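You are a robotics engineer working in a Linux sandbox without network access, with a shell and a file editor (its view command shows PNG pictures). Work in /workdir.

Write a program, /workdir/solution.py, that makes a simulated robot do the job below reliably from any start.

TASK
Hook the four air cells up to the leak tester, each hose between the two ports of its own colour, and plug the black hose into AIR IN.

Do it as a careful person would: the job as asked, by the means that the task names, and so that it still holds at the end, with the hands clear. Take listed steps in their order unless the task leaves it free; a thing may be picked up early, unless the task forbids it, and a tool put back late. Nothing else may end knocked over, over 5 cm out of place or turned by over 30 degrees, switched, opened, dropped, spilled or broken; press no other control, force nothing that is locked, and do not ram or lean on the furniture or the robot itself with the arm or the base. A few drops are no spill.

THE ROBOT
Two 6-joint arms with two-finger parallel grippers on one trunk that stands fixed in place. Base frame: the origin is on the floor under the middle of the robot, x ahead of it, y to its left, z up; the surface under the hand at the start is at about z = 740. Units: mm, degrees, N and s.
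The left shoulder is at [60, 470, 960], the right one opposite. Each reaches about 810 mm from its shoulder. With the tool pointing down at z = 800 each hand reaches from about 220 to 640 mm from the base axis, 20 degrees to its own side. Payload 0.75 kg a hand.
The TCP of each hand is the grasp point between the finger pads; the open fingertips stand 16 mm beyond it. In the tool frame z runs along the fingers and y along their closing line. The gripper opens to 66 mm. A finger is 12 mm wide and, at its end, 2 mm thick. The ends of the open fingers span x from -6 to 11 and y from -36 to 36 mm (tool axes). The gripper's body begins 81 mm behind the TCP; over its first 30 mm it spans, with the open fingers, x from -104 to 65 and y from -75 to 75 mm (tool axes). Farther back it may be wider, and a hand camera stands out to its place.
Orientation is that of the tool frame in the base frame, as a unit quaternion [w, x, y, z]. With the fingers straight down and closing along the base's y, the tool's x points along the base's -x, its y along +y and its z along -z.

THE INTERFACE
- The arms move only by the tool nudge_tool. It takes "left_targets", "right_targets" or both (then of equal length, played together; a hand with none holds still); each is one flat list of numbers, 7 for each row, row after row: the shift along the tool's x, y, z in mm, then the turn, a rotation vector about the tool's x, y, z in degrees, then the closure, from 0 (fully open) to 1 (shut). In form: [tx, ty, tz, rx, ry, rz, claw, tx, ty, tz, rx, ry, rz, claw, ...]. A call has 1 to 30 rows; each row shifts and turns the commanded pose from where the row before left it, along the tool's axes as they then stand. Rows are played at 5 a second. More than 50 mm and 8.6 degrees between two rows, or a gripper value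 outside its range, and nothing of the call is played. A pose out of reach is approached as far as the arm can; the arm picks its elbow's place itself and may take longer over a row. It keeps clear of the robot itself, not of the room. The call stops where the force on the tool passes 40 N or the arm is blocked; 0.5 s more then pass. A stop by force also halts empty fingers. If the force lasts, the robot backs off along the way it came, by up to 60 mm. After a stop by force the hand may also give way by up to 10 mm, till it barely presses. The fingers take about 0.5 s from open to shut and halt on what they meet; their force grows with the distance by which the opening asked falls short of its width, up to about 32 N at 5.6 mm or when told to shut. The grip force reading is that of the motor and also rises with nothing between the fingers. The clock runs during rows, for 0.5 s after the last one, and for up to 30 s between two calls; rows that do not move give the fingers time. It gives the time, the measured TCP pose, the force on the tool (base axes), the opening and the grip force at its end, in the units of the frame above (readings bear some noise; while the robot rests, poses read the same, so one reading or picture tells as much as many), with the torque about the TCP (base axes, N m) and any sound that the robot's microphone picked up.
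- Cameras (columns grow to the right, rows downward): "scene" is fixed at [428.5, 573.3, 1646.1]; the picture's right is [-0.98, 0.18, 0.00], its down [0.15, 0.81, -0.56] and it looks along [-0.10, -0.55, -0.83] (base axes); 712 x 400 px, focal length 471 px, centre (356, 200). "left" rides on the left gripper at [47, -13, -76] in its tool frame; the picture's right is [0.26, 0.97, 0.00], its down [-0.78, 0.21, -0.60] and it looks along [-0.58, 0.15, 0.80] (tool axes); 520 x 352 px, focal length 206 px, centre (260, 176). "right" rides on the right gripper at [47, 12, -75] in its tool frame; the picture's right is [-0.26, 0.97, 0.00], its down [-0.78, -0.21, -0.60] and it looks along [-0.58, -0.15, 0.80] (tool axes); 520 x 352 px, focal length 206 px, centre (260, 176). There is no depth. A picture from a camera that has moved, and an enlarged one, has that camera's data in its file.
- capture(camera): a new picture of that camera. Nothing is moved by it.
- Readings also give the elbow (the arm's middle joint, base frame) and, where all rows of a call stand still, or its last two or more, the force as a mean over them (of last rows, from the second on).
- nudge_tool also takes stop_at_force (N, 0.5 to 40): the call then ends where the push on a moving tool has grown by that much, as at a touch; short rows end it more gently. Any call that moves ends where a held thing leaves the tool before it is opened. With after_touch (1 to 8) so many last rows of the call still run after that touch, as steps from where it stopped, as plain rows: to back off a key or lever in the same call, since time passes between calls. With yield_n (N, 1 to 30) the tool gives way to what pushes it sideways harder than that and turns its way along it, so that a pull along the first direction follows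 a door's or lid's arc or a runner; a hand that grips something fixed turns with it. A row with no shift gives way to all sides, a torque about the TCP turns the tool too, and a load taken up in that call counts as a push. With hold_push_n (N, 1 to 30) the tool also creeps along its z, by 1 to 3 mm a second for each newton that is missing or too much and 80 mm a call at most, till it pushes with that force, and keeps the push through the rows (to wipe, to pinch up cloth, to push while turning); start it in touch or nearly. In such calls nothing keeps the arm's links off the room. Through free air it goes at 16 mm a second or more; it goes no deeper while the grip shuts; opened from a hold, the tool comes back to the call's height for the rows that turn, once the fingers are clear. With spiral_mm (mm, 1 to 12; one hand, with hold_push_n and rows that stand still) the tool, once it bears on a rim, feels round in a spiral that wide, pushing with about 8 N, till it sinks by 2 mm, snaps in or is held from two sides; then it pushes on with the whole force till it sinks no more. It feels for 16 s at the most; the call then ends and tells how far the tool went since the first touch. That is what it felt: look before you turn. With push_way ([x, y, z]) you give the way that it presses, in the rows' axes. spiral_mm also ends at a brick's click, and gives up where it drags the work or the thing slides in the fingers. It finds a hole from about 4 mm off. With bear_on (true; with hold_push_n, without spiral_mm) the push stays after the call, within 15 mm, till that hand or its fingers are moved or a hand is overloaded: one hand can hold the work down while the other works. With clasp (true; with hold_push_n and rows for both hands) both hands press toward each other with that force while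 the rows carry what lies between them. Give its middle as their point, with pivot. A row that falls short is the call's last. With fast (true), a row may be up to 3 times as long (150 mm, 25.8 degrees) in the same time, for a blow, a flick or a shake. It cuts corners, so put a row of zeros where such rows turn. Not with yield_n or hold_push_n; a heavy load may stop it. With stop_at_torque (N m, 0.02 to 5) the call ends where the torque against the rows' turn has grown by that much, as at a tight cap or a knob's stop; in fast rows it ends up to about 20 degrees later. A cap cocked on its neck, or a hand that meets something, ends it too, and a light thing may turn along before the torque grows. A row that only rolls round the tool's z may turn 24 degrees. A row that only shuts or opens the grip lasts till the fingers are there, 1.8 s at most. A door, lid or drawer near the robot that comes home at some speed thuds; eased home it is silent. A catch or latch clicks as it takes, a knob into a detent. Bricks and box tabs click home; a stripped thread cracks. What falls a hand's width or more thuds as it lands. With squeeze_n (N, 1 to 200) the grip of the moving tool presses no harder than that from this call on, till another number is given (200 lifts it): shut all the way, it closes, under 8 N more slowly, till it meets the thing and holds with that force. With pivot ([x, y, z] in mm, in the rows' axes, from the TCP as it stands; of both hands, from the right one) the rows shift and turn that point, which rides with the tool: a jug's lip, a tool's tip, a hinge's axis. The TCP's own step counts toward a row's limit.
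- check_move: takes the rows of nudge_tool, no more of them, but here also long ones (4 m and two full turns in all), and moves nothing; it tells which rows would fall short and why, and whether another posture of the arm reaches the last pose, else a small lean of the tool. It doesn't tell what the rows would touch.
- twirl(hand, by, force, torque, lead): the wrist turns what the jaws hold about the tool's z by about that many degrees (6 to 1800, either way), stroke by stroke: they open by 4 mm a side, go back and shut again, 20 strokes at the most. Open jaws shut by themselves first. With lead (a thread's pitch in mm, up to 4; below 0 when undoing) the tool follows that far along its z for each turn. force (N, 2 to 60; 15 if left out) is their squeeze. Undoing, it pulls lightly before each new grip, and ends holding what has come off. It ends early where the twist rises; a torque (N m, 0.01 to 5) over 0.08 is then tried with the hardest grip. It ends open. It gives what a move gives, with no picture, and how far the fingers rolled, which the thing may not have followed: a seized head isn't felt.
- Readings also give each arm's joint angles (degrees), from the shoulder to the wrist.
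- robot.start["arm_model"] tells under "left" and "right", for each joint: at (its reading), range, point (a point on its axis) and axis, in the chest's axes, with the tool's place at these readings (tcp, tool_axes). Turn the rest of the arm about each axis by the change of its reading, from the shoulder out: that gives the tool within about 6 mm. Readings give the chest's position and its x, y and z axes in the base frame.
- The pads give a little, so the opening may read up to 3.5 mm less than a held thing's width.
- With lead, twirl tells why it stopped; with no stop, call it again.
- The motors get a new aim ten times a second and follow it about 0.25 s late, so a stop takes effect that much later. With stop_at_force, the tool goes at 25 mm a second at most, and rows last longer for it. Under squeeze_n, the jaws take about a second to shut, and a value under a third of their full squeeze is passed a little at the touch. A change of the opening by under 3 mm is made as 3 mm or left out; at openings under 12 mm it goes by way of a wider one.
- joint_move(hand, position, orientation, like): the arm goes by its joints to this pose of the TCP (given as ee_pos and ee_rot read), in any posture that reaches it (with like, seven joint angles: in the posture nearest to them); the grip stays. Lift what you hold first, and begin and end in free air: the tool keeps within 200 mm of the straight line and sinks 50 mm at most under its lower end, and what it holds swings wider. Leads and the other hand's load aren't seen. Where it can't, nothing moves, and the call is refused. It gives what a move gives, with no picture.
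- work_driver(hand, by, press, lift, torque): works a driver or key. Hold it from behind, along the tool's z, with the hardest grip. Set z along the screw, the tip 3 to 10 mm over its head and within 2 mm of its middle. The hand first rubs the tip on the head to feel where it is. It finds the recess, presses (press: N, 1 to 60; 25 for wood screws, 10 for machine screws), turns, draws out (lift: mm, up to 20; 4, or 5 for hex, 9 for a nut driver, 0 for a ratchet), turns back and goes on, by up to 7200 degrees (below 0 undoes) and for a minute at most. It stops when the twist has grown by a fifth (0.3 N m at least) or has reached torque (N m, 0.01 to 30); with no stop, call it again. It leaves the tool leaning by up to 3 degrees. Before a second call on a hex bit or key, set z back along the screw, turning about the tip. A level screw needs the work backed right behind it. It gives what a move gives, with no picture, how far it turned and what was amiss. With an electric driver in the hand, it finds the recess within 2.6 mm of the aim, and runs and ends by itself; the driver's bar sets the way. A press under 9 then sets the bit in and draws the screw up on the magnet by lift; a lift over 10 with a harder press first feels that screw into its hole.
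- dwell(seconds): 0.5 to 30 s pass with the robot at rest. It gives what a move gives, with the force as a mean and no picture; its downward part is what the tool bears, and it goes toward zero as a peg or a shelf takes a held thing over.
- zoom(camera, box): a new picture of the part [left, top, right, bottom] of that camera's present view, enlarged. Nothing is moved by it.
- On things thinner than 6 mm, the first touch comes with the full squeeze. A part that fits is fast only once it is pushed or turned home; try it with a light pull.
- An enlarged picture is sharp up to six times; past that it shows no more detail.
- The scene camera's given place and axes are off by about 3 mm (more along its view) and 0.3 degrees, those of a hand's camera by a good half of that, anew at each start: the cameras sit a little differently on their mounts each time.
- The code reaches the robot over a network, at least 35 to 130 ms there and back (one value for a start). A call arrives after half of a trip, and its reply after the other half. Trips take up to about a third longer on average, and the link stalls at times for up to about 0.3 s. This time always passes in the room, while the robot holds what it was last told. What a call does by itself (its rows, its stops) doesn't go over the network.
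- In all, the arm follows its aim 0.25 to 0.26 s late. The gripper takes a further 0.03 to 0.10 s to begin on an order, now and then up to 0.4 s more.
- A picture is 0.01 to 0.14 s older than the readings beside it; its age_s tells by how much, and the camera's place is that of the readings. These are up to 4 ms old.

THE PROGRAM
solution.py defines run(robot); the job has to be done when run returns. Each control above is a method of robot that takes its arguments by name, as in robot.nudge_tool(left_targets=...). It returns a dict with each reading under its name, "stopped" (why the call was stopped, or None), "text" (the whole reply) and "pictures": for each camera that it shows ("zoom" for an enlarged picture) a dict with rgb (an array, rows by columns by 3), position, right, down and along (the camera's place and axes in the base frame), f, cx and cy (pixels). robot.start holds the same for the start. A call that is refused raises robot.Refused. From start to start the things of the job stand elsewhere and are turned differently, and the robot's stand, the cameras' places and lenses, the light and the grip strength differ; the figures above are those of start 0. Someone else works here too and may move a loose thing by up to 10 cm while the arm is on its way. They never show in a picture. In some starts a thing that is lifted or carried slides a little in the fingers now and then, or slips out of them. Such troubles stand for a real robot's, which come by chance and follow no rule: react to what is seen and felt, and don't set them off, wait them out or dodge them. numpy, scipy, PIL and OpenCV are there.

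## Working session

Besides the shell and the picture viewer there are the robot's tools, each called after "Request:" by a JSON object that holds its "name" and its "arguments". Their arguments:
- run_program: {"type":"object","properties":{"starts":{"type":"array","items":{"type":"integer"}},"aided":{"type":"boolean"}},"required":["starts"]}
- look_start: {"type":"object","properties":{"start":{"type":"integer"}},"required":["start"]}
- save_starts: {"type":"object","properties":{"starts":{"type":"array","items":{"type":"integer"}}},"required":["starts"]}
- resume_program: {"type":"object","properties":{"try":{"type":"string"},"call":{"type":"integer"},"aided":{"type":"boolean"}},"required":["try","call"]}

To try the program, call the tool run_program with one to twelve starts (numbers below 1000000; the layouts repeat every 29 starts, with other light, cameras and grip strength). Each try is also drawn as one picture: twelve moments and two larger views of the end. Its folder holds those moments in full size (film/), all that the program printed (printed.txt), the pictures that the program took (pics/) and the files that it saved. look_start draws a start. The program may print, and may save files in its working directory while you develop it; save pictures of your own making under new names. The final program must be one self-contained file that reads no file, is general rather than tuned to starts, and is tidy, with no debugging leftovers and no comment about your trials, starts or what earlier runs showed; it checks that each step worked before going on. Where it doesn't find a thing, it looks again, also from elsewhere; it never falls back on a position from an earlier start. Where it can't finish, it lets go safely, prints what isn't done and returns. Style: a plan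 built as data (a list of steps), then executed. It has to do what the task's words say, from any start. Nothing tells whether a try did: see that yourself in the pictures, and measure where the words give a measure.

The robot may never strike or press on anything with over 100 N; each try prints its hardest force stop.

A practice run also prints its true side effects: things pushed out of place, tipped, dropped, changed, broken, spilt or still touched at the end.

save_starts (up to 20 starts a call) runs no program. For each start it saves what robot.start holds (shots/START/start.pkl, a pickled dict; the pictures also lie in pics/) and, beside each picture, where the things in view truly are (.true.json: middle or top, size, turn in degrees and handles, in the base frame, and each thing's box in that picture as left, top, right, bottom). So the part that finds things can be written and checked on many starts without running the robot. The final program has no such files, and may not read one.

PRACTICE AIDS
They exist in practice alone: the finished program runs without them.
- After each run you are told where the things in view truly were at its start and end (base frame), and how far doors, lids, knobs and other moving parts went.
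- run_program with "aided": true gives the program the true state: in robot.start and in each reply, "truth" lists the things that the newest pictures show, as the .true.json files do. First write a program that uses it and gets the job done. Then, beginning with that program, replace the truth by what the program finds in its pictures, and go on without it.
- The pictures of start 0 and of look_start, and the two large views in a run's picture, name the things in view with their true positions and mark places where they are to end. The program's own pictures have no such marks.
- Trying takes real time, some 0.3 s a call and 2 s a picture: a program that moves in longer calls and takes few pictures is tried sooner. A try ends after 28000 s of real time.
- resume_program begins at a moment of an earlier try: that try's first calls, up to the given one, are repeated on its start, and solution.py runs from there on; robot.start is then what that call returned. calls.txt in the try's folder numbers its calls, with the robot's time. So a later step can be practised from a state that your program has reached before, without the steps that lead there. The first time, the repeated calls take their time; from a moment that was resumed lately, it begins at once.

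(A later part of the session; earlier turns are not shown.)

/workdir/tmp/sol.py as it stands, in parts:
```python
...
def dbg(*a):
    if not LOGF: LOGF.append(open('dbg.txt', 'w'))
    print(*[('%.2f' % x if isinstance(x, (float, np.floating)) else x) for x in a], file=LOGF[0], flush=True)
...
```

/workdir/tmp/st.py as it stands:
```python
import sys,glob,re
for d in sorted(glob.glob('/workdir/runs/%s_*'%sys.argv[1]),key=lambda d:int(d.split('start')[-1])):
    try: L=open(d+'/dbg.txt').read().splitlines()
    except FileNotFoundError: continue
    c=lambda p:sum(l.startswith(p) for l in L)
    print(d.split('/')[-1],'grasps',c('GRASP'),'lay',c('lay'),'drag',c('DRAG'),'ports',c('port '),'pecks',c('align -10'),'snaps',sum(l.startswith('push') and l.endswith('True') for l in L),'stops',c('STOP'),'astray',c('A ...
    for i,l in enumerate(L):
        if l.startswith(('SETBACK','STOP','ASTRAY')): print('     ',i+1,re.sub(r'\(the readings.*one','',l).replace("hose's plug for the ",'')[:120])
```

Request:
{"name": "run_program", "arguments": {"starts": [2,3,4,5,7,10,11,14,15,16,24,13]}}

```text
start 2: the program ran to its end; ended at 744 s after 648 calls; force stops 5, the hardest at 40 N; side effects: none; picture: runs/018_start2/film.png
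truly, at the start (base frame, mm): green hose middle [372.0, -295.0, 743.0]; green hose plug middle [425.0, 15.0, 748.0], turned 16.0 degrees; green hose plug middle [309.0, -604.0, 748.0], turned -24.0 degrees; red hose middle [283.0, -109.0, 743.0]; red hose plug middle [277.0, 209.0, 748.0], turned 11.0 degrees; red hose plug middle [286.0, -427.0, 748.0], turned -7.0 degrees; blue hose middle [309.0, -147.0, 744.0]; blue hose plug middle [311.0, 168.0, 748.0], turned 3.0 degrees; blue hose plug middle [212.0, -433.0, 748.0], turned -38.0 degrees; yellow hose middle [390.0, -174.0, 744.0]; yellow hose plug middle [357.0, 143.0, 748.0], turned -179.0 degrees; yellow hose plug middle [423.0, -489.0, 748.0], turned 179.0 degrees; black hose middle [341.0, 283.0, 746.0]; black hose plug middle [415.0, 264.0, 748.0], turned 67.0 degrees
truly, at the end (base frame, mm): green hose middle [340.0, -216.0, 754.0]; green hose plug middle [453.0, -3.0, 785.0], turned 89.0 degrees; green hose plug middle [453.0, -431.0, 785.0], turned -87.0 degrees; red hose middle [314.0, -75.0, 757.0]; red hose plug middle [453.0, 113.0, 785.0], turned -87.0 degrees; red hose plug middle [453.0, -263.0, 785.0], turned -82.0 degrees; blue hose middle [299.0, -199.0, 762.0]; blue hose plug middle [452.0, -61.0, 785.0], turned -89.0 degrees; blue hose plug middle [453.0, -347.0, 785.0], turned 88.0 degrees; yellow hose middle [296.0, -48.0, 760.0]; yellow hose plug middle [453.0, 55.0, 785.0], turned -90.0 degrees; yellow hose plug middle [453.0, -179.0, 785.0], turned 89.0 degrees; black hose middle [362.0, 227.0, 756.0]; black hose plug middle [454.0, 171.0, 785.0], turned 90.0 degrees
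time 744.3

start 3: the program ran to its end; ended at 597 s after 515 calls; force stops 1, the hardest at 40 N; side effects: none; picture: runs/018_start3/film.png
truly, at the start (base frame, mm): green hose middle [473.0, -216.0, 743.0]; green hose plug middle [531.0, 95.0, 748.0], turned -13.0 degrees; green hose plug middle [441.0, -531.0, 748.0], turned -13.0 degrees; red hose middle [363.0, -86.0, 743.0]; red hose plug middle [333.0, 231.0, 748.0], turned 22.0 degrees; red hose plug middle [403.0, -401.0, 748.0], turned 118.0 degrees; blue hose middle [404.0, -160.0, 743.0]; blue hose plug middle [432.0, 158.0, 748.0], turned -3.0 degrees; blue hose plug middle [371.0, -476.0, 748.0], turned -9.0 degrees; yellow hose middle [503.0, -111.0, 744.0]; yellow hose plug middle [505.0, 204.0, 748.0], turned -14.0 degrees; yellow hose plug middle [521.0, -427.0, 748.0], turned -2.0 degrees; black hose middle [428.0, 338.0, 746.0]; black hose plug middle [483.0, 298.0, 748.0], turned 69.0 degrees
truly, at the end (base frame, mm): green hose middle [429.0, -165.0, 757.0]; green hose plug middle [553.0, 47.0, 785.0], turned -76.0 degrees; green hose plug middle [553.0, -381.0, 785.0], turned -89.0 degrees; red hose middle [414.0, -25.0, 760.0]; red hose plug middle [553.0, 163.0, 785.0], turned 86.0 degrees; red hose plug middle [553.0, -213.0, 785.0], turned -89.0 degrees; blue hose middle [400.0, -156.0, 758.0]; blue hose plug middle [553.0, -11.0, 785.0], turned -88.0 degrees; blue hose plug middle [553.0, -297.0, 785.0], turned -81.0 degrees; yellow hose middle [415.0, -63.0, 758.0]; yellow hose plug middle [553.0, 105.0, 785.0], turned -83.0 degrees; yellow hose plug middle [552.0, -129.0, 785.0], turned 87.0 degrees; black hose middle [461.0, 277.0, 757.0];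 black hose plug middle [553.0, 221.0, 784.0], turned 80.0 degrees
time 596.9

start 4: the program ran to its end; ended at 607 s after 524 calls; force stops 0; side effects: none; picture: runs/018_start4/film.png
truly, at the start (base frame, mm): green hose middle [305.0, -255.0, 743.0]; green hose plug middle [319.0, 63.0, 748.0], turned 1.0 degrees; green hose plug middle [288.0, -573.0, 748.0], turned -7.0 degrees; red hose middle [268.0, -176.0, 743.0]; red hose plug middle [256.0, 143.0, 748.0], turned 15.0 degrees; red hose plug middle [276.0, -494.0, 748.0], turned -7.0 degrees; blue hose middle [342.0, -181.0, 743.0]; blue hose plug middle [343.0, 137.0, 748.0], turned 0.0 degrees; blue hose plug middle [335.0, -500.0, 748.0], turned -2.0 degrees; yellow hose middle [452.0, -213.0, 743.0]; yellow hose plug middle [449.0, 106.0, 748.0], turned 3.0 degrees; yellow hose plug middle [450.0, -531.0, 748.0], turned -4.0 degrees; black hose middle [325.0, 294.0, 746.0]; black hose plug middle [370.0, 237.0, 748.0], turned 55.0 degrees
truly, at the end (base frame, mm): green hose middle [324.0, -218.0, 763.0]; green hose plug middle [452.0, -3.0, 785.0], turned -77.0 degrees; green hose plug middle [453.0, -431.0, 785.0], turned 88.0 degrees; red hose middle [313.0, -72.0, 761.0]; red hose plug middle [453.0, 113.0, 785.0], turned -39.0 degrees; red hose plug middle [453.0, -263.0, 785.0], turned -87.0 degrees; blue hose middle [301.0, -219.0, 758.0]; blue hose plug middle [452.0, -61.0, 785.0], turned -89.0 degrees; blue hose plug middle [453.0, -347.0, 785.0], turned 89.0 degrees; yellow hose middle [303.0, -97.0, 756.0]; yellow hose plug middle [453.0, 55.0, 785.0], turned -82.0 degrees; yellow hose plug middle [453.0, -179.0, 785.0], turned -84.0 degrees; black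 hose middle [361.0, 228.0, 758.0]; black hose plug middle [453.0, 171.0, 785.0], turned 92.0 degrees
time 606.5

start 5: the program ran to its end; ended at 558 s after 506 calls; force stops 0; side effects: none; picture: runs/018_start5/film.png
truly, at the start (base frame, mm): green hose middle [352.0, -225.0, 743.0]; green hose plug middle [367.0, 93.0, 748.0], turned 0.0 degrees; green hose plug middle [332.0, -543.0, 748.0], turned -7.0 degrees; red hose middle [279.0, -150.0, 743.0]; red hose plug middle [265.0, 168.0, 748.0], turned 15.0 degrees; red hose plug middle [289.0, -469.0, 748.0], turned -6.0 degrees; blue hose middle [324.0, -128.0, 743.0]; blue hose plug middle [315.0, 191.0, 748.0], turned 3.0 degrees; blue hose plug middle [328.0, -446.0, 748.0], turned 0.0 degrees; yellow hose middle [425.0, -134.0, 743.0]; yellow hose plug middle [419.0, 184.0, 748.0], turned 4.0 degrees; yellow hose plug middle [427.0, -453.0, 748.0], turned -3.0 degrees; black hose middle [335.0, 347.0, 746.0]; black hose plug middle [399.0, 306.0, 748.0], turned 54.0 degrees
truly, at the end (base frame, mm): green hose middle [329.0, -166.0, 756.0]; green hose plug middle [453.0, 47.0, 785.0], turned 87.0 degrees; green hose plug middle [453.0, -381.0, 785.0], turned -86.0 degrees; red hose middle [314.0, -30.0, 761.0]; red hose plug middle [453.0, 163.0, 785.0], turned 88.0 degrees; red hose plug middle [452.0, -213.0, 785.0], turned -89.0 degrees; blue hose middle [300.0, -141.0, 757.0]; blue hose plug middle [452.0, -11.0, 785.0], turned -88.0 degrees; blue hose plug middle [453.0, -297.0, 785.0], turned 41.0 degrees; yellow hose middle [342.0, -38.0, 765.0]; yellow hose plug middle [453.0, 104.0, 785.0], turned 85.0 degrees; yellow hose plug middle [453.0, -129.0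, 785.0], turned -89.0 degrees; black hose middle [361.0, 277.0, 756.0]; black hose plug middle [452.0, 221.0, 785.0], turned 89.0 degrees
time 557.8

start 7: the program ran to its end; ended at 1234 s after 1114 calls; force stops 2, the hardest at 40 N; side effects: none; picture: runs/018_start7/film.png
truly, at the start (base frame, mm): green hose middle [302.0, -257.0, 743.0]; green hose plug middle [290.0, 61.0, 748.0], turned 5.0 degrees; green hose plug middle [310.0, -576.0, 748.0], turned -2.0 degrees; red hose middle [319.0, -126.0, 743.0]; red hose plug middle [307.0, 193.0, 748.0], turned 15.0 degrees; red hose plug middle [327.0, -444.0, 748.0], turned -7.0 degrees; blue hose middle [469.0, -262.0, 743.0]; blue hose plug middle [478.0, 56.0, 748.0], turned -5.0 degrees; blue hose plug middle [469.0, -581.0, 748.0], turned -1.0 degrees; yellow hose middle [439.0, -178.0, 743.0]; yellow hose plug middle [457.0, 140.0, 748.0], turned -6.0 degrees; yellow hose plug middle [417.0, -496.0, 748.0], turned -7.0 degrees; black hose middle [381.0, 275.0, 746.0]; black hose plug middle [439.0, 211.0, 748.0], turned 41.0 degrees
truly, at the end (base frame, mm): green hose middle [374.0, -219.0, 763.0]; green hose plug middle [503.0, -3.0, 785.0], turned -90.0 degrees; green hose plug middle [503.0, -431.0, 785.0], turned 90.0 degrees; red hose middle [365.0, -85.0, 759.0]; red hose plug middle [503.0, 113.0, 785.0], turned -9.0 degrees; red hose plug middle [503.0, -263.0, 785.0], turned -88.0 degrees; blue hose middle [366.0, -167.0, 758.0]; blue hose plug middle [503.0, -61.0, 785.0], turned -90.0 degrees; blue hose plug middle [502.0, -347.0, 785.0], turned -87.0 degrees; yellow hose middle [358.0, -92.0, 760.0]; yellow hose plug middle [503.0, 55.0, 785.0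], turned -83.0 degrees; yellow hose plug middle [502.0, -179.0, 785.0], turned -76.0 degrees; black hose middle [411.0, 229.0, 756.0]; black hose plug middle [503.0, 171.0, 785.0], turned 82.0 degrees
time 1233.5

start 10: the program ran to its end; ended at 661 s after 561 calls; force stops 2, the hardest at 40 N; side effects: none; picture: runs/018_start10/film.png
truly, at the start (base frame, mm): green hose middle [246.0, -113.0, 743.0]; green hose plug middle [253.0, 205.0, 748.0], turned 1.0 degrees; green hose plug middle [234.0, -431.0, 748.0], turned -5.0 degrees; red hose middle [403.0, -204.0, 744.0]; red hose plug middle [418.0, 112.0, 748.0], turned -180.0 degrees; red hose plug middle [387.0, -521.0, 748.0], turned 177.0 degrees; blue hose middle [377.0, -205.0, 744.0]; blue hose plug middle [323.0, 109.0, 748.0], turned 10.0 degrees; blue hose plug middle [427.0, -520.0, 748.0], turned 8.0 degrees; yellow hose middle [387.0, -122.0, 745.0]; yellow hose plug middle [401.0, 195.0, 748.0], turned -5.0 degrees; yellow hose plug middle [371.0, -438.0, 748.0], turned 9.0 degrees; black hose middle [328.0, 331.0, 746.0]; black hose plug middle [383.0, 287.0, 748.0], turned 66.0 degrees
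truly, at the end (base frame, mm): green hose middle [326.0, -167.0, 765.0]; green hose plug middle [453.0, 47.0, 785.0], turned -75.0 degrees; green hose plug middle [453.0, -381.0, 785.0], turned -84.0 degrees; red hose middle [314.0, -33.0, 763.0]; red hose plug middle [453.0, 163.0, 785.0], turned -90.0 degrees; red hose plug middle [453.0, -213.0, 785.0], turned 91.0 degrees; blue hose middle [301.0, -169.0, 757.0]; blue hose plug middle [453.0, -11.0, 785.0], turned -87.0 degrees; blue hose plug middle [453.0, -297.0, 785.0], turned -78.0 degrees; yellow hose middle [302.0, -42.0, 753.0]; yellow hose plug middle [453.0, 105.0, 785.0], turned 87.0 degrees; yellow hose plug middle [453.0, -129.0, 785.0], turned -81.0 degrees; black hose middle [361.0, 279.0, 758.0]; black hose plug middle [453.0, 221.0, 785.0], turned 91.0 degrees
time 661.1

start 11: the program ran to its end; ended at 653 s after 567 calls; force stops 2, the hardest at 40 N; side effects: none; picture: runs/018_start11/film.png
truly, at the start (base frame, mm): green hose middle [367.0, -222.0, 744.0]; green hose plug middle [415.0, 90.0, 748.0], turned 175.0 degrees; green hose plug middle [322.0, -536.0, 748.0], turned -116.0 degrees; red hose middle [312.0, -59.0, 743.0]; red hose plug middle [287.0, 258.0, 748.0], turned 20.0 degrees; red hose plug middle [312.0, -376.0, 748.0], turned -43.0 degrees; blue hose middle [488.0, -205.0, 743.0]; blue hose plug middle [501.0, 114.0, 748.0], turned -1.0 degrees; blue hose plug middle [471.0, -523.0, 748.0], turned -4.0 degrees; yellow hose middle [385.0, -88.0, 743.0]; yellow hose plug middle [350.0, 226.0, 748.0], turned 6.0 degrees; yellow hose plug middle [425.0, -400.0, 748.0], turned -6.0 degrees; black hose middle [378.0, 325.0, 746.0];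 black hose plug middle [431.0, 265.0, 748.0], turned 53.0 degrees
truly, at the end (base frame, mm): green hose middle [378.0, -165.0, 764.0]; green hose plug middle [503.0, 47.0, 785.0], turned 86.0 degrees; green hose plug middle [503.0, -381.0, 785.0], turned -90.0 degrees; red hose middle [363.0, -25.0, 761.0]; red hose plug middle [503.0, 163.0, 785.0], turned 87.0 degrees; red hose plug middle [503.0, -213.0, 785.0], turned -87.0 degrees; blue hose middle [351.0, -147.0, 755.0]; blue hose plug middle [503.0, -11.0, 785.0], turned -88.0 degrees; blue hose plug middle [503.0, -297.0, 785.0], turned -84.0 degrees; yellow hose middle [349.0, -29.0, 756.0]; yellow hose plug middle [503.0, 105.0, 785.0], turned -74.0 degrees; yellow hose plug middle [503.0, -129.0, 785.0], turned 82.0 degrees; black hose middle [411.0, 279.0, 758.0]; black hose plug middle [503.0, 221.0, 785.0], turned 89.0 degrees
time 652.8

start 14: the program ran to its end; ended at 529 s after 470 calls; force stops 0; side effects: none; picture: runs/018_start14/film.png
truly, at the start (base frame, mm): green hose middle [441.0, -164.0, 743.0]; green hose plug middle [466.0, 153.0, 748.0], turned -1.0 degrees; green hose plug middle [413.0, -482.0, 748.0], turned -9.0 degrees; red hose middle [366.0, -33.0, 743.0]; red hose plug middle [339.0, 284.0, 748.0], turned 18.0 degrees; red hose plug middle [390.0, -351.0, 748.0], turned -4.0 degrees; blue hose middle [475.0, -70.0, 746.0]; blue hose plug middle [529.0, 234.0, 748.0], turned -177.0 degrees; blue hose plug middle [450.0, -378.0, 748.0], turned 178.0 degrees; yellow hose middle [479.0, -97.0, 743.0]; yellow hose plug middle [493.0, 219.0, 748.0], turned -13.0 degrees; yellow hose plug middle [478.0, -415.0, 748.0], turned -6.0 degrees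; black hose middle [444.0, 358.0, 746.0]; black hose plug middle [522.0, 305.0, 748.0], turned 43.0 degrees
truly, at the end (base frame, mm): green hose middle [427.0, -117.0, 759.0]; green hose plug middle [553.0, 97.0, 785.0], turned 86.0 degrees; green hose plug middle [552.0, -331.0, 785.0], turned -91.0 degrees; red hose middle [414.0, 24.0, 761.0]; red hose plug middle [553.0, 213.0, 785.0], turned 87.0 degrees; red hose plug middle [553.0, -163.0, 785.0], turned -90.0 degrees; blue hose middle [400.0, -106.0, 758.0]; blue hose plug middle [553.0, 39.0, 785.0], turned -87.0 degrees; blue hose plug middle [553.0, -247.0, 785.0], turned -83.0 degrees; yellow hose middle [401.0, 11.0, 756.0]; yellow hose plug middle [553.0, 155.0, 785.0], turned 87.0 degrees; yellow hose plug middle [553.0, -80.0, 785.0], turned -84.0 degrees; black hose middle [462.0, 328.0, 755.0]; black hose plug middle [554.0, 271.0, 785.0], turned 91.0 degrees
time 529.0

start 15: the program ran to its end; ended at 946 s after 810 calls; force stops 0; side effects: none; picture: runs/018_start15/film.png
truly, at the start (base frame, mm): green hose middle [407.0, -173.0, 747.0]; green hose plug middle [545.0, 105.0, 753.0], turned 164.0 degrees; green hose plug middle [371.0, -481.0, 748.0], turned -173.0 degrees; red hose middle [363.0, -26.0, 743.0]; red hose plug middle [334.0, 290.0, 748.0], turned 48.0 degrees; red hose plug middle [392.0, -340.0, 748.0], turned -71.0 degrees; blue hose middle [509.0, -234.0, 743.0]; blue hose plug middle [527.0, 73.0, 748.0], turned 14.0 degrees; blue hose plug middle [501.0, -544.0, 748.0], turned 16.0 degrees; yellow hose middle [508.0, -143.0, 744.0]; yellow hose plug middle [468.0, 171.0, 748.0], turned 6.0 degrees; yellow hose plug middle [545.0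, -457.0, 748.0], turned 0.0 degrees; black hose middle [434.0, 336.0, 746.0]; black hose plug middle [498.0, 299.0, 748.0], turned 63.0 degrees
truly, at the end (base frame, mm): green hose middle [426.0, -161.0, 763.0]; green hose plug middle [552.0, 47.0, 785.0], turned -83.0 degrees; green hose plug middle [553.0, -381.0, 785.0], turned -87.0 degrees; red hose middle [422.0, -36.0, 764.0]; red hose plug middle [553.0, 163.0, 785.0], turned 87.0 degrees; red hose plug middle [553.0, -213.0, 785.0], turned -87.0 degrees; blue hose middle [417.0, -132.0, 760.0]; blue hose plug middle [553.0, -11.0, 785.0], turned -89.0 degrees; blue hose plug middle [553.0, -297.0, 785.0], turned 87.0 degrees; yellow hose middle [400.0, -37.0, 756.0]; yellow hose plug middle [553.0, 105.0, 785.0], turned 77.0 degrees; yellow hose plug middle [553.0, -129.0, 785.0], turned 81.0 degrees; black hose middle [462.0, 277.0, 757.0]; black hose plug middle [553.0, 221.0, 785.0], turned 93.0 degrees
time 946.3

start 16: the program ran to its end; ended at 564 s after 480 calls; force stops 0; side effects: none; picture: runs/018_start16/film.png
truly, at the start (base frame, mm): green hose middle [321.0, -178.0, 743.0]; green hose plug middle [306.0, 140.0, 748.0], turned 6.0 degrees; green hose plug middle [331.0, -496.0, 748.0], turned -2.0 degrees; red hose middle [403.0, -206.0, 743.0]; red hose plug middle [326.0, 103.0, 748.0], turned 31.0 degrees; red hose plug middle [457.0, -520.0, 748.0], turned 2.0 degrees; blue hose middle [389.0, -112.0, 744.0]; blue hose plug middle [387.0, 203.0, 748.0], turned -170.0 degrees; blue hose plug middle [397.0, -426.0, 748.0], turned -163.0 degrees; yellow hose middle [459.0, -105.0, 744.0]; yellow hose plug middle [484.0, 212.0, 748.0], turned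 1.0 degrees; yellow hose plug middle [406.0, -415.0, 761.0], turned -142.0 degrees; black hose middle [397.0, 318.0, 746.0]; black hose plug middle [479.0, 288.0, 748.0], turned 57.0 degrees
truly, at the end (base frame, mm): green hose middle [377.0, -166.0, 760.0]; green hose plug middle [503.0, 47.0, 785.0], turned -78.0 degrees; green hose plug middle [503.0, -381.0, 785.0], turned -90.0 degrees; red hose middle [364.0, -29.0, 759.0]; red hose plug middle [503.0, 163.0, 785.0], turned 85.0 degrees; red hose plug middle [503.0, -213.0, 785.0], turned -86.0 degrees; blue hose middle [349.0, -155.0, 759.0]; blue hose plug middle [503.0, -11.0, 785.0], turned -88.0 degrees; blue hose plug middle [503.0, -297.0, 785.0], turned 70.0 degrees; yellow hose middle [349.0, -26.0, 755.0]; yellow hose plug middle [503.0, 105.0, 785.0], turned 85.0 degrees; yellow hose plug middle [503.0, -129.0, 785.0], turned 88.0 degrees; black hose middle [411.0, 278.0, 755.0]; black hose plug middle [503.0, 221.0, 785.0], turned 86.0 degrees
time 564.0

start 24: the program ran to its end; ended at 901 s after 767 calls; force stops 15, the hardest at 40 N; side effects: none; picture: runs/018_start24/film.png
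truly, at the start (base frame, mm): green hose middle [377.0, -247.0, 744.0]; green hose plug middle [451.0, 63.0, 748.0], turned -35.0 degrees; green hose plug middle [328.0, -561.0, 748.0], turned -5.0 degrees; red hose middle [357.0, -144.0, 743.0]; red hose plug middle [416.0, 150.0, 748.0], turned -174.0 degrees; red hose plug middle [287.0, -444.0, 748.0], turned 4.0 degrees; blue hose middle [311.0, -90.0, 745.0]; blue hose plug middle [298.0, 219.0, 748.0], turned 170.0 degrees; blue hose plug middle [426.0, -369.0, 748.0], turned -169.0 degrees; yellow hose middle [366.0, -81.0, 744.0]; yellow hose plug middle [351.0, 234.0, 748.0], turned -9.0 degrees; yellow hose plug middle [389.0, -393.0, 748.0], turned -9.0 degrees; black hose middle [332.0, 348.0, 746.0]; black hose plug middle [392.0, 307.0, 748.0], turned 59.0 degrees
truly, at the end (base frame, mm): green hose middle [328.0, -168.0, 756.0]; green hose plug middle [452.0, 47.0, 785.0], turned -91.0 degrees; green hose plug middle [453.0, -381.0, 785.0], turned -89.0 degrees; red hose middle [316.0, -36.0, 757.0]; red hose plug middle [453.0, 163.0, 785.0], turned 87.0 degrees; red hose plug middle [453.0, -213.0, 785.0], turned -86.0 degrees; blue hose middle [313.0, -118.0, 757.0]; blue hose plug middle [453.0, -11.0, 785.0], turned -89.0 degrees; blue hose plug middle [453.0, -297.0, 785.0], turned -83.0 degrees; yellow hose middle [368.0, 3.0, 766.0]; yellow hose plug middle [453.0, 104.0, 785.0], turned 81.0 degrees; yellow hose plug middle [453.0, -129.0, 785.0], turned -87.0 degrees; black hose middle [362.0, 277.0, 757.0]; black hose plug middle [454.0, 221.0, 785.0], turned 90.0 degrees
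time 901.2

start 13: the program ran to its end; ended at 581 s after 515 calls; force stops 2, the hardest at 40 N; side effects: none; picture: runs/018_start13/film.png
truly, at the start (base frame, mm): green hose middle [257.0, -145.0, 743.0]; green hose plug middle [263.0, 174.0, 748.0], turned 2.0 degrees; green hose plug middle [237.0, -463.0, 748.0], turned -8.0 degrees; red hose middle [238.0, -56.0, 743.0]; red hose plug middle [251.0, 261.0, 748.0], turned 14.0 degrees; red hose plug middle [230.0, -375.0, 748.0], turned -14.0 degrees; blue hose middle [336.0, -168.0, 743.0]; blue hose plug middle [319.0, 150.0, 748.0], turned 4.0 degrees; blue hose plug middle [349.0, -487.0, 748.0], turned 1.0 degrees; yellow hose middle [388.0, -160.0, 743.0]; yellow hose plug middle [380.0, 158.0, 748.0], turned 4.0 degrees; yellow hose plug middle [392.0, -479.0, 748.0], turned -3.0 degrees; black hose middle [329.0, 307.0, 746.0]; black hose plug middle [385.0, 243.0, 748.0], turned 59.0 degrees
truly, at the end (base frame, mm): green hose middle [328.0, -167.0, 758.0]; green hose plug middle [453.0, 47.0, 785.0], turned 80.0 degrees; green hose plug middle [453.0, -381.0, 785.0], turned -90.0 degrees; red hose middle [314.0, -24.0, 760.0]; red hose plug middle [453.0, 163.0, 785.0], turned 86.0 degrees; red hose plug middle [453.0, -213.0, 785.0], turned -88.0 degrees; blue hose middle [300.0, -165.0, 758.0]; blue hose plug middle [452.0, -11.0, 785.0], turned -87.0 degrees; blue hose plug middle [453.0, -297.0, 785.0], turned -88.0 degrees; yellow hose middle [320.0, -71.0, 756.0]; yellow hose plug middle [452.0, 105.0, 785.0], turned 85.0 degrees; yellow hose plug middle [453.0, -129.0, 785.0], turned 31.0 degrees; black hose middle [361.0, 278.0, 759.0]; black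 hose plug middle [454.0, 221.0, 785.0], turned 92.0 degrees
time 580.9
```

```bash
cd /workdir; cp -r dev dev_018; python3 tmp/st.py 018
```

```text
018_start2 grasps 11 lay 3 drag 3 ports 10 pecks 10 snaps 9 stops 5 astray 0 maxF 38.5
      115 STOP stopped in row 1 (right hand): the force on the tool passed its limit at 40 N  [] [436.83  -2.67 793.21]
      118 STOP stopped in row 3 (right hand): the force on the tool passed its limit at 40 N  [] [432.51  -3.01 796.82]
      120 SETBACK the right arm was held up
      121 STOP stopped in row 3 (right hand): the force on the tool passed its limit at 40 N  [] [434.43  -0.94 790.29]
      139 STOP stopped in row 1 (left hand): the arm was blocked; the commanded pose is now the measured one [] [446.23   2.27 795
      216 STOP stopped in row 4 (left hand): the force on the tool passed its limit at 40 N  [] [408.13  22.66 798.53]
      218 SETBACK the left arm was held up
018_start3 grasps 11 lay 2 drag 0 ports 9 pecks 11 snaps 9 stops 1 astray 0 maxF 35.0
      97 STOP stopped in row 1 (left hand): the force on the tool passed its limit at 40 N  [] [547.49  55.65 794.89]
018_start4 grasps 12 lay 3 drag 0 ports 9 pecks 9 snaps 9 stops 0 astray 0 maxF 28.0
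018_start5 grasps 10 lay 1 drag 0 ports 9 pecks 9 snaps 9 stops 0 astray 0 maxF 35.0
018_start7 grasps 14 lay 6 drag 0 ports 21 pecks 54 snaps 9 stops 4 astray 0 maxF 38.5
      227 SETBACK the blue tester did not go in
      400 SETBACK the blue tester did not go in
      612 SETBACK the green tester did not go in
      651 STOP stopped in row 2 (left hand): the force on the tool passed its limit at 40 N  [] [499.29  -1.02 795.97]
      654 STOP stopped in row 3 (left hand): the force on the tool passed its limit at 40 N  [] [491.73  -3.05 808.29]
      656 SETBACK the left arm was held up
      886 STOP stopped in row 1 (left hand): the arm was blocked; the commanded pose is now the measured one [] [498.79  -0.73 797
      904 STOP stopped in row 1 (left hand): the arm was blocked; the commanded pose is now the measured one [] [499.83  -1.11 794
018_start10 grasps 13 lay 3 drag 1 ports 10 pecks 9 snaps 9 stops 2 astray 0 maxF 35.0
      98 SETBACK the red tester is not in the fingers
      219 STOP stopped in row 1 (left hand): the force on the tool passed its limit at 40 N  [] [428.85  36.   794.91]
      224 STOP stopped in row 1 (left hand): the force on the tool passed its limit at 40 N  [] [433.34  36.42 795.69]
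      283 SETBACK the red rack sits badly in the fingers
018_start11 grasps 12 lay 2 drag 0 ports 11 pecks 10 snaps 9 stops 3 astray 0 maxF 35.0
      138 STOP stopped in row 1 (right hand): the force on the tool passed its limit at 40 N  [] [472.42  29.83 792.57]
      143 STOP stopped in row 1 (right hand): the arm was blocked; the commanded pose is now the measured one [] [472.71  28.73 79
      146 SETBACK the right arm was held up
      217 STOP stopped in row 1 (left hand): the force on the tool passed its limit at 40 N  [] [468.94  93.05 795.21]
      376 SETBACK the green rack is not in the fingers
018_start13 grasps 11 lay 2 drag 0 ports 9 pecks 9 snaps 9 stops 2 astray 0 maxF 38.5
      120 STOP stopped in row 1 (left hand): the force on the tool passed its limit at 40 N  [] [443.6   -5.93 794.66]
      123 STOP stopped in row 2 (left hand): the force on the tool passed its limit at 40 N  [] [444.73  -6.02 794.68]
018_start14 grasps 10 lay 1 drag 0 ports 9 pecks 9 snaps 9 stops 0 astray 0 maxF 28.0
018_start15 grasps 12 lay 2 drag 0 ports 16 pecks 33 snaps 9 stops 1 astray 0 maxF 24.5
      184 STOP stopped in row 1 (right hand): the held thing left the tool; the commanded pose is now the measured one [] [533.48 
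      191 SETBACK the blue tester is not in its port
      370 SETBACK the blue tester did not go in
018_start16 grasps 10 lay 1 drag 0 ports 9 pecks 9 snaps 9 stops 0 astray 0 maxF 24.5
018_start24 grasps 13 lay 2 drag 1 ports 9 pecks 9 snaps 9 stops 16 astray 0 maxF 38.5
      66 SETBACK the green tester is not in the fingers
      81 SETBACK the green tester is not in the fingers
      163 STOP stopped in row 1 (left hand): the force on the tool passed its limit at 40 N  [] [444.58  -2.55 793.56]
      397 STOP stopped in row 1 (left hand): the force on the tool passed its limit at 40 N  [] [443.11  53.21 796.13]
      402 STOP stopped in row 1 (left hand): the force on the tool passed its limit at 40 N  [] [443.09  53.19 796.03]
      417 STOP stopped in row 1 (left hand): the force on the tool passed its limit at 40 N  [] [442.17  53.88 793.17]
      421 STOP stopped in row 1 (left hand): the force on the tool passed its limit at 40 N  [] [443.24  54.27 793.74]
      436 STOP stopped in row 1 (left hand): the force on the tool passed its limit at 40 N  [] [447.39  54.23 791.89]
      440 STOP stopped in row 1 (left hand): the force on the tool passed its limit at 40 N  [] [449.17  54.24 792.57]
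      456 STOP stopped in row 1 (left hand): the force on the tool passed its limit at 40 N  [] [447.48  53.8  800.82]
      459 STOP stopped in row 2 (left hand): the force on the tool passed its limit at 40 N  [] [447.79  54.   800.74]
      474 STOP stopped in row 1 (left hand): the force on the tool passed its limit at 40 N  [] [443.18  53.22 797.17]
      478 STOP stopped in row 1 (left hand): the force on the tool passed its limit at 40 N  [] [443.56  53.38 797.49]
      481 SETBACK the green tester does not go home
      496 STOP stopped in row 1 (left hand): the force on the tool passed its limit at 40 N  [] [444.3   53.46 798.86]
      500 STOP stopped in row 1 (left hand): the force on the tool passed its limit at 40 N  [] [444.78  53.51 798.77]
      514 STOP stopped in row 1 (left hand): the held thing left the tool; the commanded pose is now the measured one [] [458.16  
      532 STOP stopped in row 1 (left hand): the force on the tool passed its limit at 40 N  [] [445.29  56.17 803.37]
      536 SETBACK the green tester does not go home
      550 STOP stopped in row 1 (left hand): the force on the tool passed its limit at 40 N  [] [450.67  58.09 799.92]
```

```bash
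cd /workdir && cat > tmp/lg.sh <<'E'
#!/bin/bash
# lg.sh run from to
sed -n "$2,$3p" /workdir/runs/$1/dbg.txt | grep -v "^cal\|^above\|^lifted\|^align -[63]\|^resync" | sed 's/(the readings.*one//; s/  */ /g; s/ False$//' | awk '/^ pic/{p=p" "$2; next} {print $0 (p?"  #"p:""); p=""}' | cut -c1-140
E
chmod +x tmp/lg.sh; tmp/lg.sh 018_start7 62 160; echo ......; tmp/lg.sh 018_start7 612 660; echo; grep -h "^cal" runs/018_start7/dbg.txt | sed -n '8p;16p;17p;22p;30p' | sed 's/  */ /g'
```

```text
down 2 [1.87 0.17 0.26] [-16.7 21.6 10.5]
down 2 [ 1.28 -0.06 0.17] [-6.3 7.7 9.1]
shut [ 2.96 0.37 -1.04] 14.60
lay [407.89 54.8 748.96] 90.00
seek [(396.4, 51.7, 748.0, 102, 0)]  # 30
seek [(403.1, 57.8, 748.5, 102, 2)]  # 31
GRASP right 40 0 0.00 direct ease 16.81
seek [(401.2, 52.0, 748.0, 101, 2)]  # 32
down 2 [0.62 0.84 1.13] [-13.8 -16.1 10.3]
shut [0.05 2.12 1.41] 14.60
port None roll 0 room 23.94  # 33
held 1.00 1 [ 1.51 -0.5 11.71] was [ 1.01 0. 13.58] yaw 0.95 tilt 39.85 gap 14.70  # 34
port None roll 0 room 29.68  # 35
held 0.98 1 [ 1.51 -0.5 11.7 ] was [ 1.51 -0.5 11.71] yaw 0.82 tilt 40.03 gap 14.70  # 36
align -10 [-8.3 0.79 0.31] [0. 0.] [ -9.8 -13.7 3.2]
push 0.00 [-2.62 1.63 -1. ] [-12.1 -13.5 4.7]
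push 3.50 [-2.52 1.76 -0.8 ] [-1.4 8.5 -7.2]
push 7.00 [-2.32 0.56 -0.15] [ 4.9 19.2 -8. ]
push 10.50 [-2.31 0.27 -0.43] [-22. -13.2 2.7]
align -10 [-10.41 1.45 2.07] [-0.75 1. ] [10.3 14.6 -8.7]
push 0.00 [-2.55 -0.28 0.92] [-13.9 -15.4 5.6]
push 3.50 [-2.64 0.53 0.32] [-21.3 -18.3 6.4]
push 7.00 [-2.57 -2.36 0.25] [ 6.1 18.7 -7.6]
push 10.50 [-2.48 -2.89 0.29] [-23.6 -16. 4.9]
align -10 [-11. -1.91 0.41] [-0.25 1.25] [10.9 14.8 -8. ]
align -2.50 [-3.54 0.17 1.88] [-0.25 1.25] [ -8.3 -12.8 4. ]
push 0.00 [-2.6 1.76 1.57] [-11.4 -14.5 4. ]
push 3.50 [-2.4 1.7 1.37] [-17. -13.9 6.5]
push 7.00 [-2.39 1.15 0.83] [ 3.3 19.6 -7.1]
push 10.50 [-2.33 0.2 0.6 ] [-23.2 -14.3 5. ]
align -10 [-9.9 -0.53 -2.17] [-1. -1.25] [11.2 15.7 -8.2]
push 0.00 [-2.63 -0.1 -2.1 ] [-12.7 -13.7 6. ]
push 3.50 [-2.57 0.54 -2.34] [-13.6 -9.3 1.2]
push 7.00 [-2.6 -3.76 -1.39] [ 5.6 18.6 -7.8]
push 10.50 [-2.31 -3.31 -1.9 ] [-27.9 -20.2 7.3]
align -10 [-10.67 -2.89 -1.71] [-1. -1.25] [10.6 15.6 -7.5]
push 0.00 [-2.91 0.6 -2.13] [-12.6 -15.6 5.3]
push 3.50 [-2.83 0.68 -2.12] [-8.5 -4.7 -3.6]
push 7.00 [-2.73 -0.7 -1.73] [ 5.3 19.8 -8. ]
push 10.50 [-2.52 -1.1 -1.78] [-26.4 -16.4 5.8]
port None roll 0 room 22.33  # 37
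held 1.00 1 [ 1.49 -0.53 11.75] was [ 1.51 -0.5 11.7 ] yaw 0.35 tilt 39.85 gap 14.60  # 38
align -10 [-9.41 0.36 -0.49] [0. 0.] [ -9.8 -12.5 3.6]
push 0.00 [-2.57 2.44 -1.17] [-14.1 -15.9 5.5]
push 3.50 [-2.37 -0.2 -1.77] [ 7. 18.4 -9.8]
push 7.00 [-2.37 -0.55 -1.36] [-13.8 -5.9 -7.4]
push 10.50 [-2.13 -0.64 -1.17] [-16. -1.7 4.5]
align -10 [-10.23 -1.63 0.92] [0.25 0.75] [10.1 14.6 -7.7]
align -2.50 [-2.91 -0.1 0.03] [0.25 0.75] [ -9.2 -13.8 3.3]
push 0.00 [-2.44 0.53 -0.36] [-11.7 -12.7 5.6]
push 3.50 [-2.37 0.84 -0.16] [-9.9 -6.4 -1.3]
push 7.00 [-2.22 0.86 -0.05] [ 4.2 19.5 -8.2]
push 10.50 [-2.21 0.52 -0.02] [-25.5 -16.7 5.5]
align -10 [-10.02 -0.55 0.83] [-1. 1.] [10. 13.4 -8.1]
push 0.00 [-2.43 -0.08 0.49] [-11.5 -13. 3.9]
push 3.50 [-2.25 0.29 0.01] [-12.9 -7.2 5.9]
push 7.00 [-2.26 0.33 0.09] [ 1.4 17.4 -7.6]
push 10.50 [-2.49 -0.71 0.42] [ 2. 20.7 -9. ]
align -10 [-7.63 -0.39 1.48] [0.75 1.75] [10.8 13.7 -9. ]
......
SETBACK the green hose's plug for the tester did not go in
===== connect the green hose's plug for the tester 5 t 727.10
seat green 0.00 [-174.99 -0.03 0.1 ] [ 0.99 -0.06 -1.35]  # 74
seat green 0.00 [-174.96 -0.03 0.03] [ 1.12 0.27 -1.28]  # 75
seek [(337.6, 157.4, 748.0, 75, 1)]  # 76
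seek [(344.4, 164.9, 746.7, 76, 0)]  # 77
GRASP left 40 0 0.00 direct ease 18.81
seek [(344.4, 164.3, 748.4, 76, 1)]  # 78
down 2 [ 1.48 -1.45 1.13] [-7.3 10.1 11.2]
shut [ 2.69 -1.05 1.54] 14.70
port [ 1.53 -0.39 -1.14] roll -12 room 25.25  # 79
held 0.96 1 [-1.48 -0.06 14.81] was [-0.91 0. 14.65] yaw -0.32 tilt 38.78 gap 14.60  # 80
align -10 [-6.7 0.5 -0.16] [0. 0.] [-10.6 16.4 4.8]
align -2.50 [-2.03 0.54 -0.14] [0. 0.] [ 9.4 -14.8 -6. ]
push 0.00 [-0.72 0.23 -0.4 ] [-11.2 16.4 4.4]
push 3.50 [2.01 0.27 0.74] [-12.5 13.5 4.4]
push 3.50 [ 3.64 -0.14 0.83] [-15.8 14.7 6.5]
push 3.50 [ 4.96 -0.05 0.75] [-16.3 15. 5.4]
push 7.00 [ 6.86 -0.07 0.55] [-16.5 10.5 6.5]
push 7.00 [ 7.17 -0.12 0.62] [-21.1 17.7 5. ]
push 10.50 [ 7.17 -0.13 0.82] [-22.1 14.9 4. ]
push 14.00 [ 7.58 -0.11 0.86] [-17. 1.6 2.9]
push 17.50 [ 8.5 -0.19 0.88] [-31.5 17.5 3.6]
push 24.50 [11.04 -0.43 0.73] [-30.7 8.1 3.6]
push 24.50 [12.74 -0.7 0.93] [-36. 15.1 4.1] True
STOP stopped in row 2 (left hand): the force on the tool passed its limit at 40 N [] [499.29 -1.02 795.97]
lay [407.97 164.27 748.96] 60.00
STOP stopped in row 3 (left hand): the force on the tool passed its limit at 40 N [] [491.73 -3.05 808.29]
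SETBACK the left arm was held up
===== connect the red hose's plug for the tester 6 t 789.00
seek [(307.2, 184.6, 748.0, 91, -1)]  # 81

cal left 4 [-0. 0.16 -0.5 -0.12 -1.12 -0.26] [-2.29 -0.47 2.59] [521.89 55.27 785.96] -0.02 res [0.01 0.08 0.23 0.48]
cal right 3 [-0. 0.28 -0.3 -2.92 1.27 -0.98] [ 1.1 0.51 -2.77] [ 514.04 -314.58 785.47] -0.79 res [0.08 0.22 0.12]
cal right 0 [-0. 0.28 -0.3 -2.92 1.27 -0.98] [ 1.1 0.51 -2.77] [521.89 55.27 785.96] -0.02 res []
cal right 0 [-0. 0.28 -0.3 -2.92 1.27 -0.98] [ 1.1 0.51 -2.77] [521.89 55.27 785.96] -0.02 res []
cal left 1 [-0. 0.15 -0.49 -0.11 -1.12 -0.27] [-2.18 -0.54 2.64] [521.92 55.28 785.96] -0.03 res [0.06]
```

```bash
cd /workdir && tmp/lg.sh 018_start24 125 170; echo ....; tmp/lg.sh 018_start24 365 482
```

```text
push 14.00 [ 8.57 -0.18 0.77] [-22.2 4.8 6.5]
push 17.50 [10.76 -0.18 0.75] [-26.6 9.4 2.8]
push 17.50 [12.79 -0.47 0.67] [-26.7 9.3 5. ] True
seat red 0.64 [ 0.34 -0.15 -0.15] [ 0.85 0.22 -1.07]  # 41
===== connect the blue hose's plug for the tester 6 t 200.80
seek [(297.9, 210.7, 748.0, 93, 0), (478.5, 343.3, 748.0, -102, -2)]  # 42
seek [(299.1, 224.6, 745.7, 93, 3)]  # 43
GRASP left 40 0 0.00 direct ease 18.81
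seek [(298.7, 225.0, 746.9, 93, 1)]  # 44
down 2 [0.97 0.56 0.18] [-7.5 9.9 14.1]
shut [-0.32 0.66 0.17] 14.60
port [ 0.58 -0.05 -0.1 ] roll -12 room 25.60  # 45
held 0.88 1 [-0.36 -0.43 13.74] was [-0.81 -0. 14.96] yaw 0.01 tilt 40.10 gap 14.30  # 46
align -10 [-9.17 1.2 -0.35] [0. 0.] [-0.8 -0.2 -6.9]
align -2.50 [-2.83 0.26 -0.12] [0. 0.] [-6.4 14. 4.4]
push 0.00 [-1.1 0.59 -0.52] [-8.4 13.7 4.1]
push 0.00 [ 0.4 0.26 -0.93] [-9.7 15. 5.7]
push 0.00 [ 0.95 -0.59 -0.85] [-11. 14.6 5.8]
push 3.50 [ 2.86 0.14 -0.36] [-12.7 13.5 4.8]
push 3.50 [ 4.06 -0.1 -0.47] [-14.2 17.8 4.7]
push 7.00 [ 7.09 0.09 -0.52] [-11.9 5.9 6.4]
push 7.00 [ 7.27 -0.02 -0.59] [-19.9 18.9 6.2]
push 10.50 [ 7.94 -0.05 -0.61] [-23.4 17.1 7.6]
push 14.00 [ 8.88 0.08 -0.53] [-26.3 15.1 7.9]
push 17.50 [ 9.37 0.18 -0.54] [-33.1 18.8 9.5]
STOP stopped in row 1 (left hand): the force on the tool passed its limit at 40 N [] [444.58 -2.55 793.56]
push 24.50 [10. -0.34 -0.32] [-3.9 9.5 -1.2]
push 28.00 [13.9 0.79 0.69] [-17.4 -20.2 -6.1] True
seat blue 0.68 [-0.34 -0.01 -0.01] [ 0.83 -0.04 -0.66]  # 47
===== connect the yellow hose's plug for the tester 6 t 249.90
....
lay [353.9 85.96 747.17] 45.00
seek [(351.6, 83.0, 748.0, 63, 0)]  # 85
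seek [(355.1, 96.4, 745.7, 65, 3)]  # 86
GRASP left 40 0 0.00 direct ease 11.48
seek [(355.4, 98.0, 745.5, 64, 3)]  # 87
down 2 [ 2.28 -0.62 1.41] [-7.7 15.7 9. ]
shut [ 2.97 -0.51 2.23] 14.60
port [ 0.76 -0.04 -0.1 ] roll 0 room 34.19  # 88
held 0.97 1 [ 1.6 -0.34 14.92] was [ 0.7 0. 18.27] yaw -0.48 tilt 40.30 gap 14.60  # 89
align -10 [-11.4 0.38 -1.35] [0. 0.] [-8.4 12.4 5.9]
push 0.00 [-1.07 0.42 -0.7 ] [-9.5 14.1 4.1]
push 0.00 [ 0.32 1.23 -0.98] [-10.2 13.4 3.4]
push 3.50 [ 2.96 0.14 -0.02] [-13.9 14.6 4.5]
push 3.50 [ 4.42 -0.19 -0.31] [-15.8 13.7 7. ]
push 7.00 [ 6.29 -0.03 -0.25] [-16.1 9.3 5.2]
push 7.00 [ 7.11 -0.15 -0.27] [-18.5 14. 6.7]
push 10.50 [ 7.52 -0.18 -0.26] [-22.9 16.9 7.1]
push 14.00 [ 8.12 0.04 -0.66] [-27. 15.6 8.6]
push 17.50 [ 8.54 0.07 -0.66] [-29. 10. 8.4]
push 21.00 [ 8.93 -0.24 -0.48] [-32.3 7.8 7. ]
STOP stopped in row 1 (left hand): the force on the tool passed its limit at 40 N [] [443.11 53.21 796.13]
push 24.50 [ 8.55 -0.46 -0.24] [ 4. -9. -1.8]
push 28.00 [ 9.15 0.03 -0.45] [-23. -13.2 -7.7]
push 31.50 [ 9.32 -0.24 -0.68] [-36.1 -0.3 -1.6]
STOP stopped in row 1 (left hand): the force on the tool passed its limit at 40 N [] [443.09 53.19 796.03]
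push 38.50 [ 8.63 -0.48 -0.26] [ 3.5 -8.3 -1. ]
seat green 0.79 [-4.99 -0.1 0.33] [ 0.91 0.09 -0.86]  # 90
held 0.66 5 [-1.8 -0.35 12.61] was [-1.53 0. 13.84] yaw 0.86 tilt 38.10 gap 14.60  # 91
push 0.00 [ 8.72 -0.41 0.84] [-11.4 8.7 -2.3]
push 3.50 [ 8.82 -0.44 0.62] [-11.3 -1.5 8.3]
push 7.00 [ 8.94 -0.35 0.6 ] [-7.6 -8.2 -3.4]
push 10.50 [ 9.01 -0.28 0.57] [-12.2 -9.1 -3.6]
push 14.00 [ 9.31 -0.38 0.57] [-26.7 10.1 5.9]
push 17.50 [ 9.5 -0.39 0.56] [-33. 12.3 3.8]
push 24.50 [ 9.81 -0.08 0.46] [-29. -4.4 6. ]
push 28.00 [ 9.7 0.14 -0.05] [-38.4 5.6 5.8]
STOP stopped in row 1 (left hand): the force on the tool passed its limit at 40 N [] [442.17 53.88 793.17]
push 35.00 [9.04 0.09 0.57] [ 0.2 -4.5 -0.3]
push 38.50 [10.98 0.21 1.08] [-33.4 -12.9 -2.8]
STOP stopped in row 1 (left hand): the force on the tool passed its limit at 40 N [] [443.24 54.27 793.74]
push 38.50 [10.28 -0.15 1.22] [-2. -0.3 -0.7]
seat green 0.78 [-4.33 0.43 0.31] [ 0.54 0.13 -0.85]  # 92
held 0.61 5 [-3.05 -0.38 11.66] was [-1.53 0. 13.84] yaw 1.38 tilt 38.56 gap 14.60  # 93
push 0.00 [ 8.69 -0.36 0.12] [ 0.1 -8.5 -3.8]
push 3.50 [ 8.75 -0.32 0.03] [-15.6 11.2 -0.5]
push 7.00 [ 8.75 -0.22 0.03] [-18.4 13.5 0.7]
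push 10.50 [ 8.97 -0.03 0.12] [-18.7 5. 2.5]
push 14.00 [ 9.49 -0.06 0.41] [-19.1 -1.9 0.8]
push 17.50 [10.09 0.3 0.68] [-27.2 3.2 -1. ]
push 21.00 [11.99 0.05 0.73] [-34.1 15.4 7. ]
push 21.00 [13.1 0.27 0.52] [-35.7 18. 6.2]
STOP stopped in row 1 (left hand): the force on the tool passed its limit at 40 N [] [447.39 54.23 791.89]
push 28.00 [14.79 0.09 0.74] [-4.9 5.9 -0.8]
push 28.00 [15.7 0.28 0.94] [-33.6 7.3 1.9]
STOP stopped in row 1 (left hand): the force on the tool passed its limit at 40 N [] [449.17 54.24 792.57]
push 31.50 [16.71 0.1 1.42] [-2.5 3.3 -0.2]
seat green 0.77 [-4.39 0.74 0.27] [ 0.68 0.02 -0.44]  # 94
held 0.71 1 [ 1.87 -0.37 14.62] was [-1.53 0. 13.84] yaw 0.25 tilt 33.68 gap 14.60  # 95
push 0.00 [ 8.97 -0.28 2.48] [-4. 4.4 -9.5]
push 3.50 [ 8.94 -0.13 2.24] [-10.4 7.6 -3.1]
push 7.00 [ 9.13 -0.07 2.34] [-7.1 -0.8 -9.7]
push 10.50 [9.27 0.23 2.44] [-6.7 -9. -8.5]
push 14.00 [9.36 0.21 2.33] [-16. -0.8 -9.9]
push 17.50 [9.34 0.08 2.14] [-20.1 -0.9 -4.9]
push 21.00 [9.57 0.17 2.44] [-24.3 0.4 -12.7]
push 24.50 [9.77 0.29 2.54] [-29.6 5.3 -6.7]
push 28.00 [11.85 -0.03 3.54] [-23.8 -7.5 -4.9]
STOP stopped in row 1 (left hand): the force on the tool passed its limit at 40 N [] [447.48 53.8 800.82]
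push 28.00 [11.94 -0.38 3.64] [-3.2 7.5 -3.6]
STOP stopped in row 2 (left hand): the force on the tool passed its limit at 40 N [] [447.79 54. 800.74]
push 31.50 [12.16 0.05 3.66] [-3.2 8. -2.1]
seat green 0.81 [-4.95 0.29 0.3 ] [ 0.57 0.32 -0.75]  # 96
held 0.86 1 [ 1.82 -0.52 15.08] was [-1.53 0. 13.84] yaw -0.60 tilt 38.85 gap 14.60  # 97
push 0.00 [ 7.82 -0.28 -0.44] [-11. 13.5 6.5]
push 3.50 [ 8.1 -0.55 -0.52] [-18. 15.7 7.3]
push 7.00 [ 8.3 -0.33 -0.56] [ -2.8 -14.7 -1.6]
push 10.50 [ 8.37 -0.3 -0.68] [-25.5 15.2 6.8]
push 14.00 [ 8.57 -0.22 -0.48] [-13.2 -8.9 -6.9]
push 17.50 [ 8.93 -0.3 -0.57] [-18. -8. -6.8]
push 21.00 [ 9.12 -0.32 -0.59] [-25.3 -3.5 -1.5]
push 24.50 [ 9.36 -0.05 -0.39] [-35.2 12.5 2.9]
STOP stopped in row 1 (left hand): the force on the tool passed its limit at 40 N [] [443.18 53.22 797.17]
push 31.50 [ 8.91 -0.58 0.34] [ 1.6 -2.4 0.1]
push 35.00 [ 9.91 0.01 -0.02] [-23. -23. -10.4]
STOP stopped in row 1 (left hand): the force on the tool passed its limit at 40 N [] [443.56 53.38 797.49]
push 38.50 [ 9.46 -0.63 0.88] [ 3.4 -6.1 -1.6]
SETBACK the green hose's plug for the tester does not go home
===== connect the green hose's plug for the tester 3 t 680.30
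```

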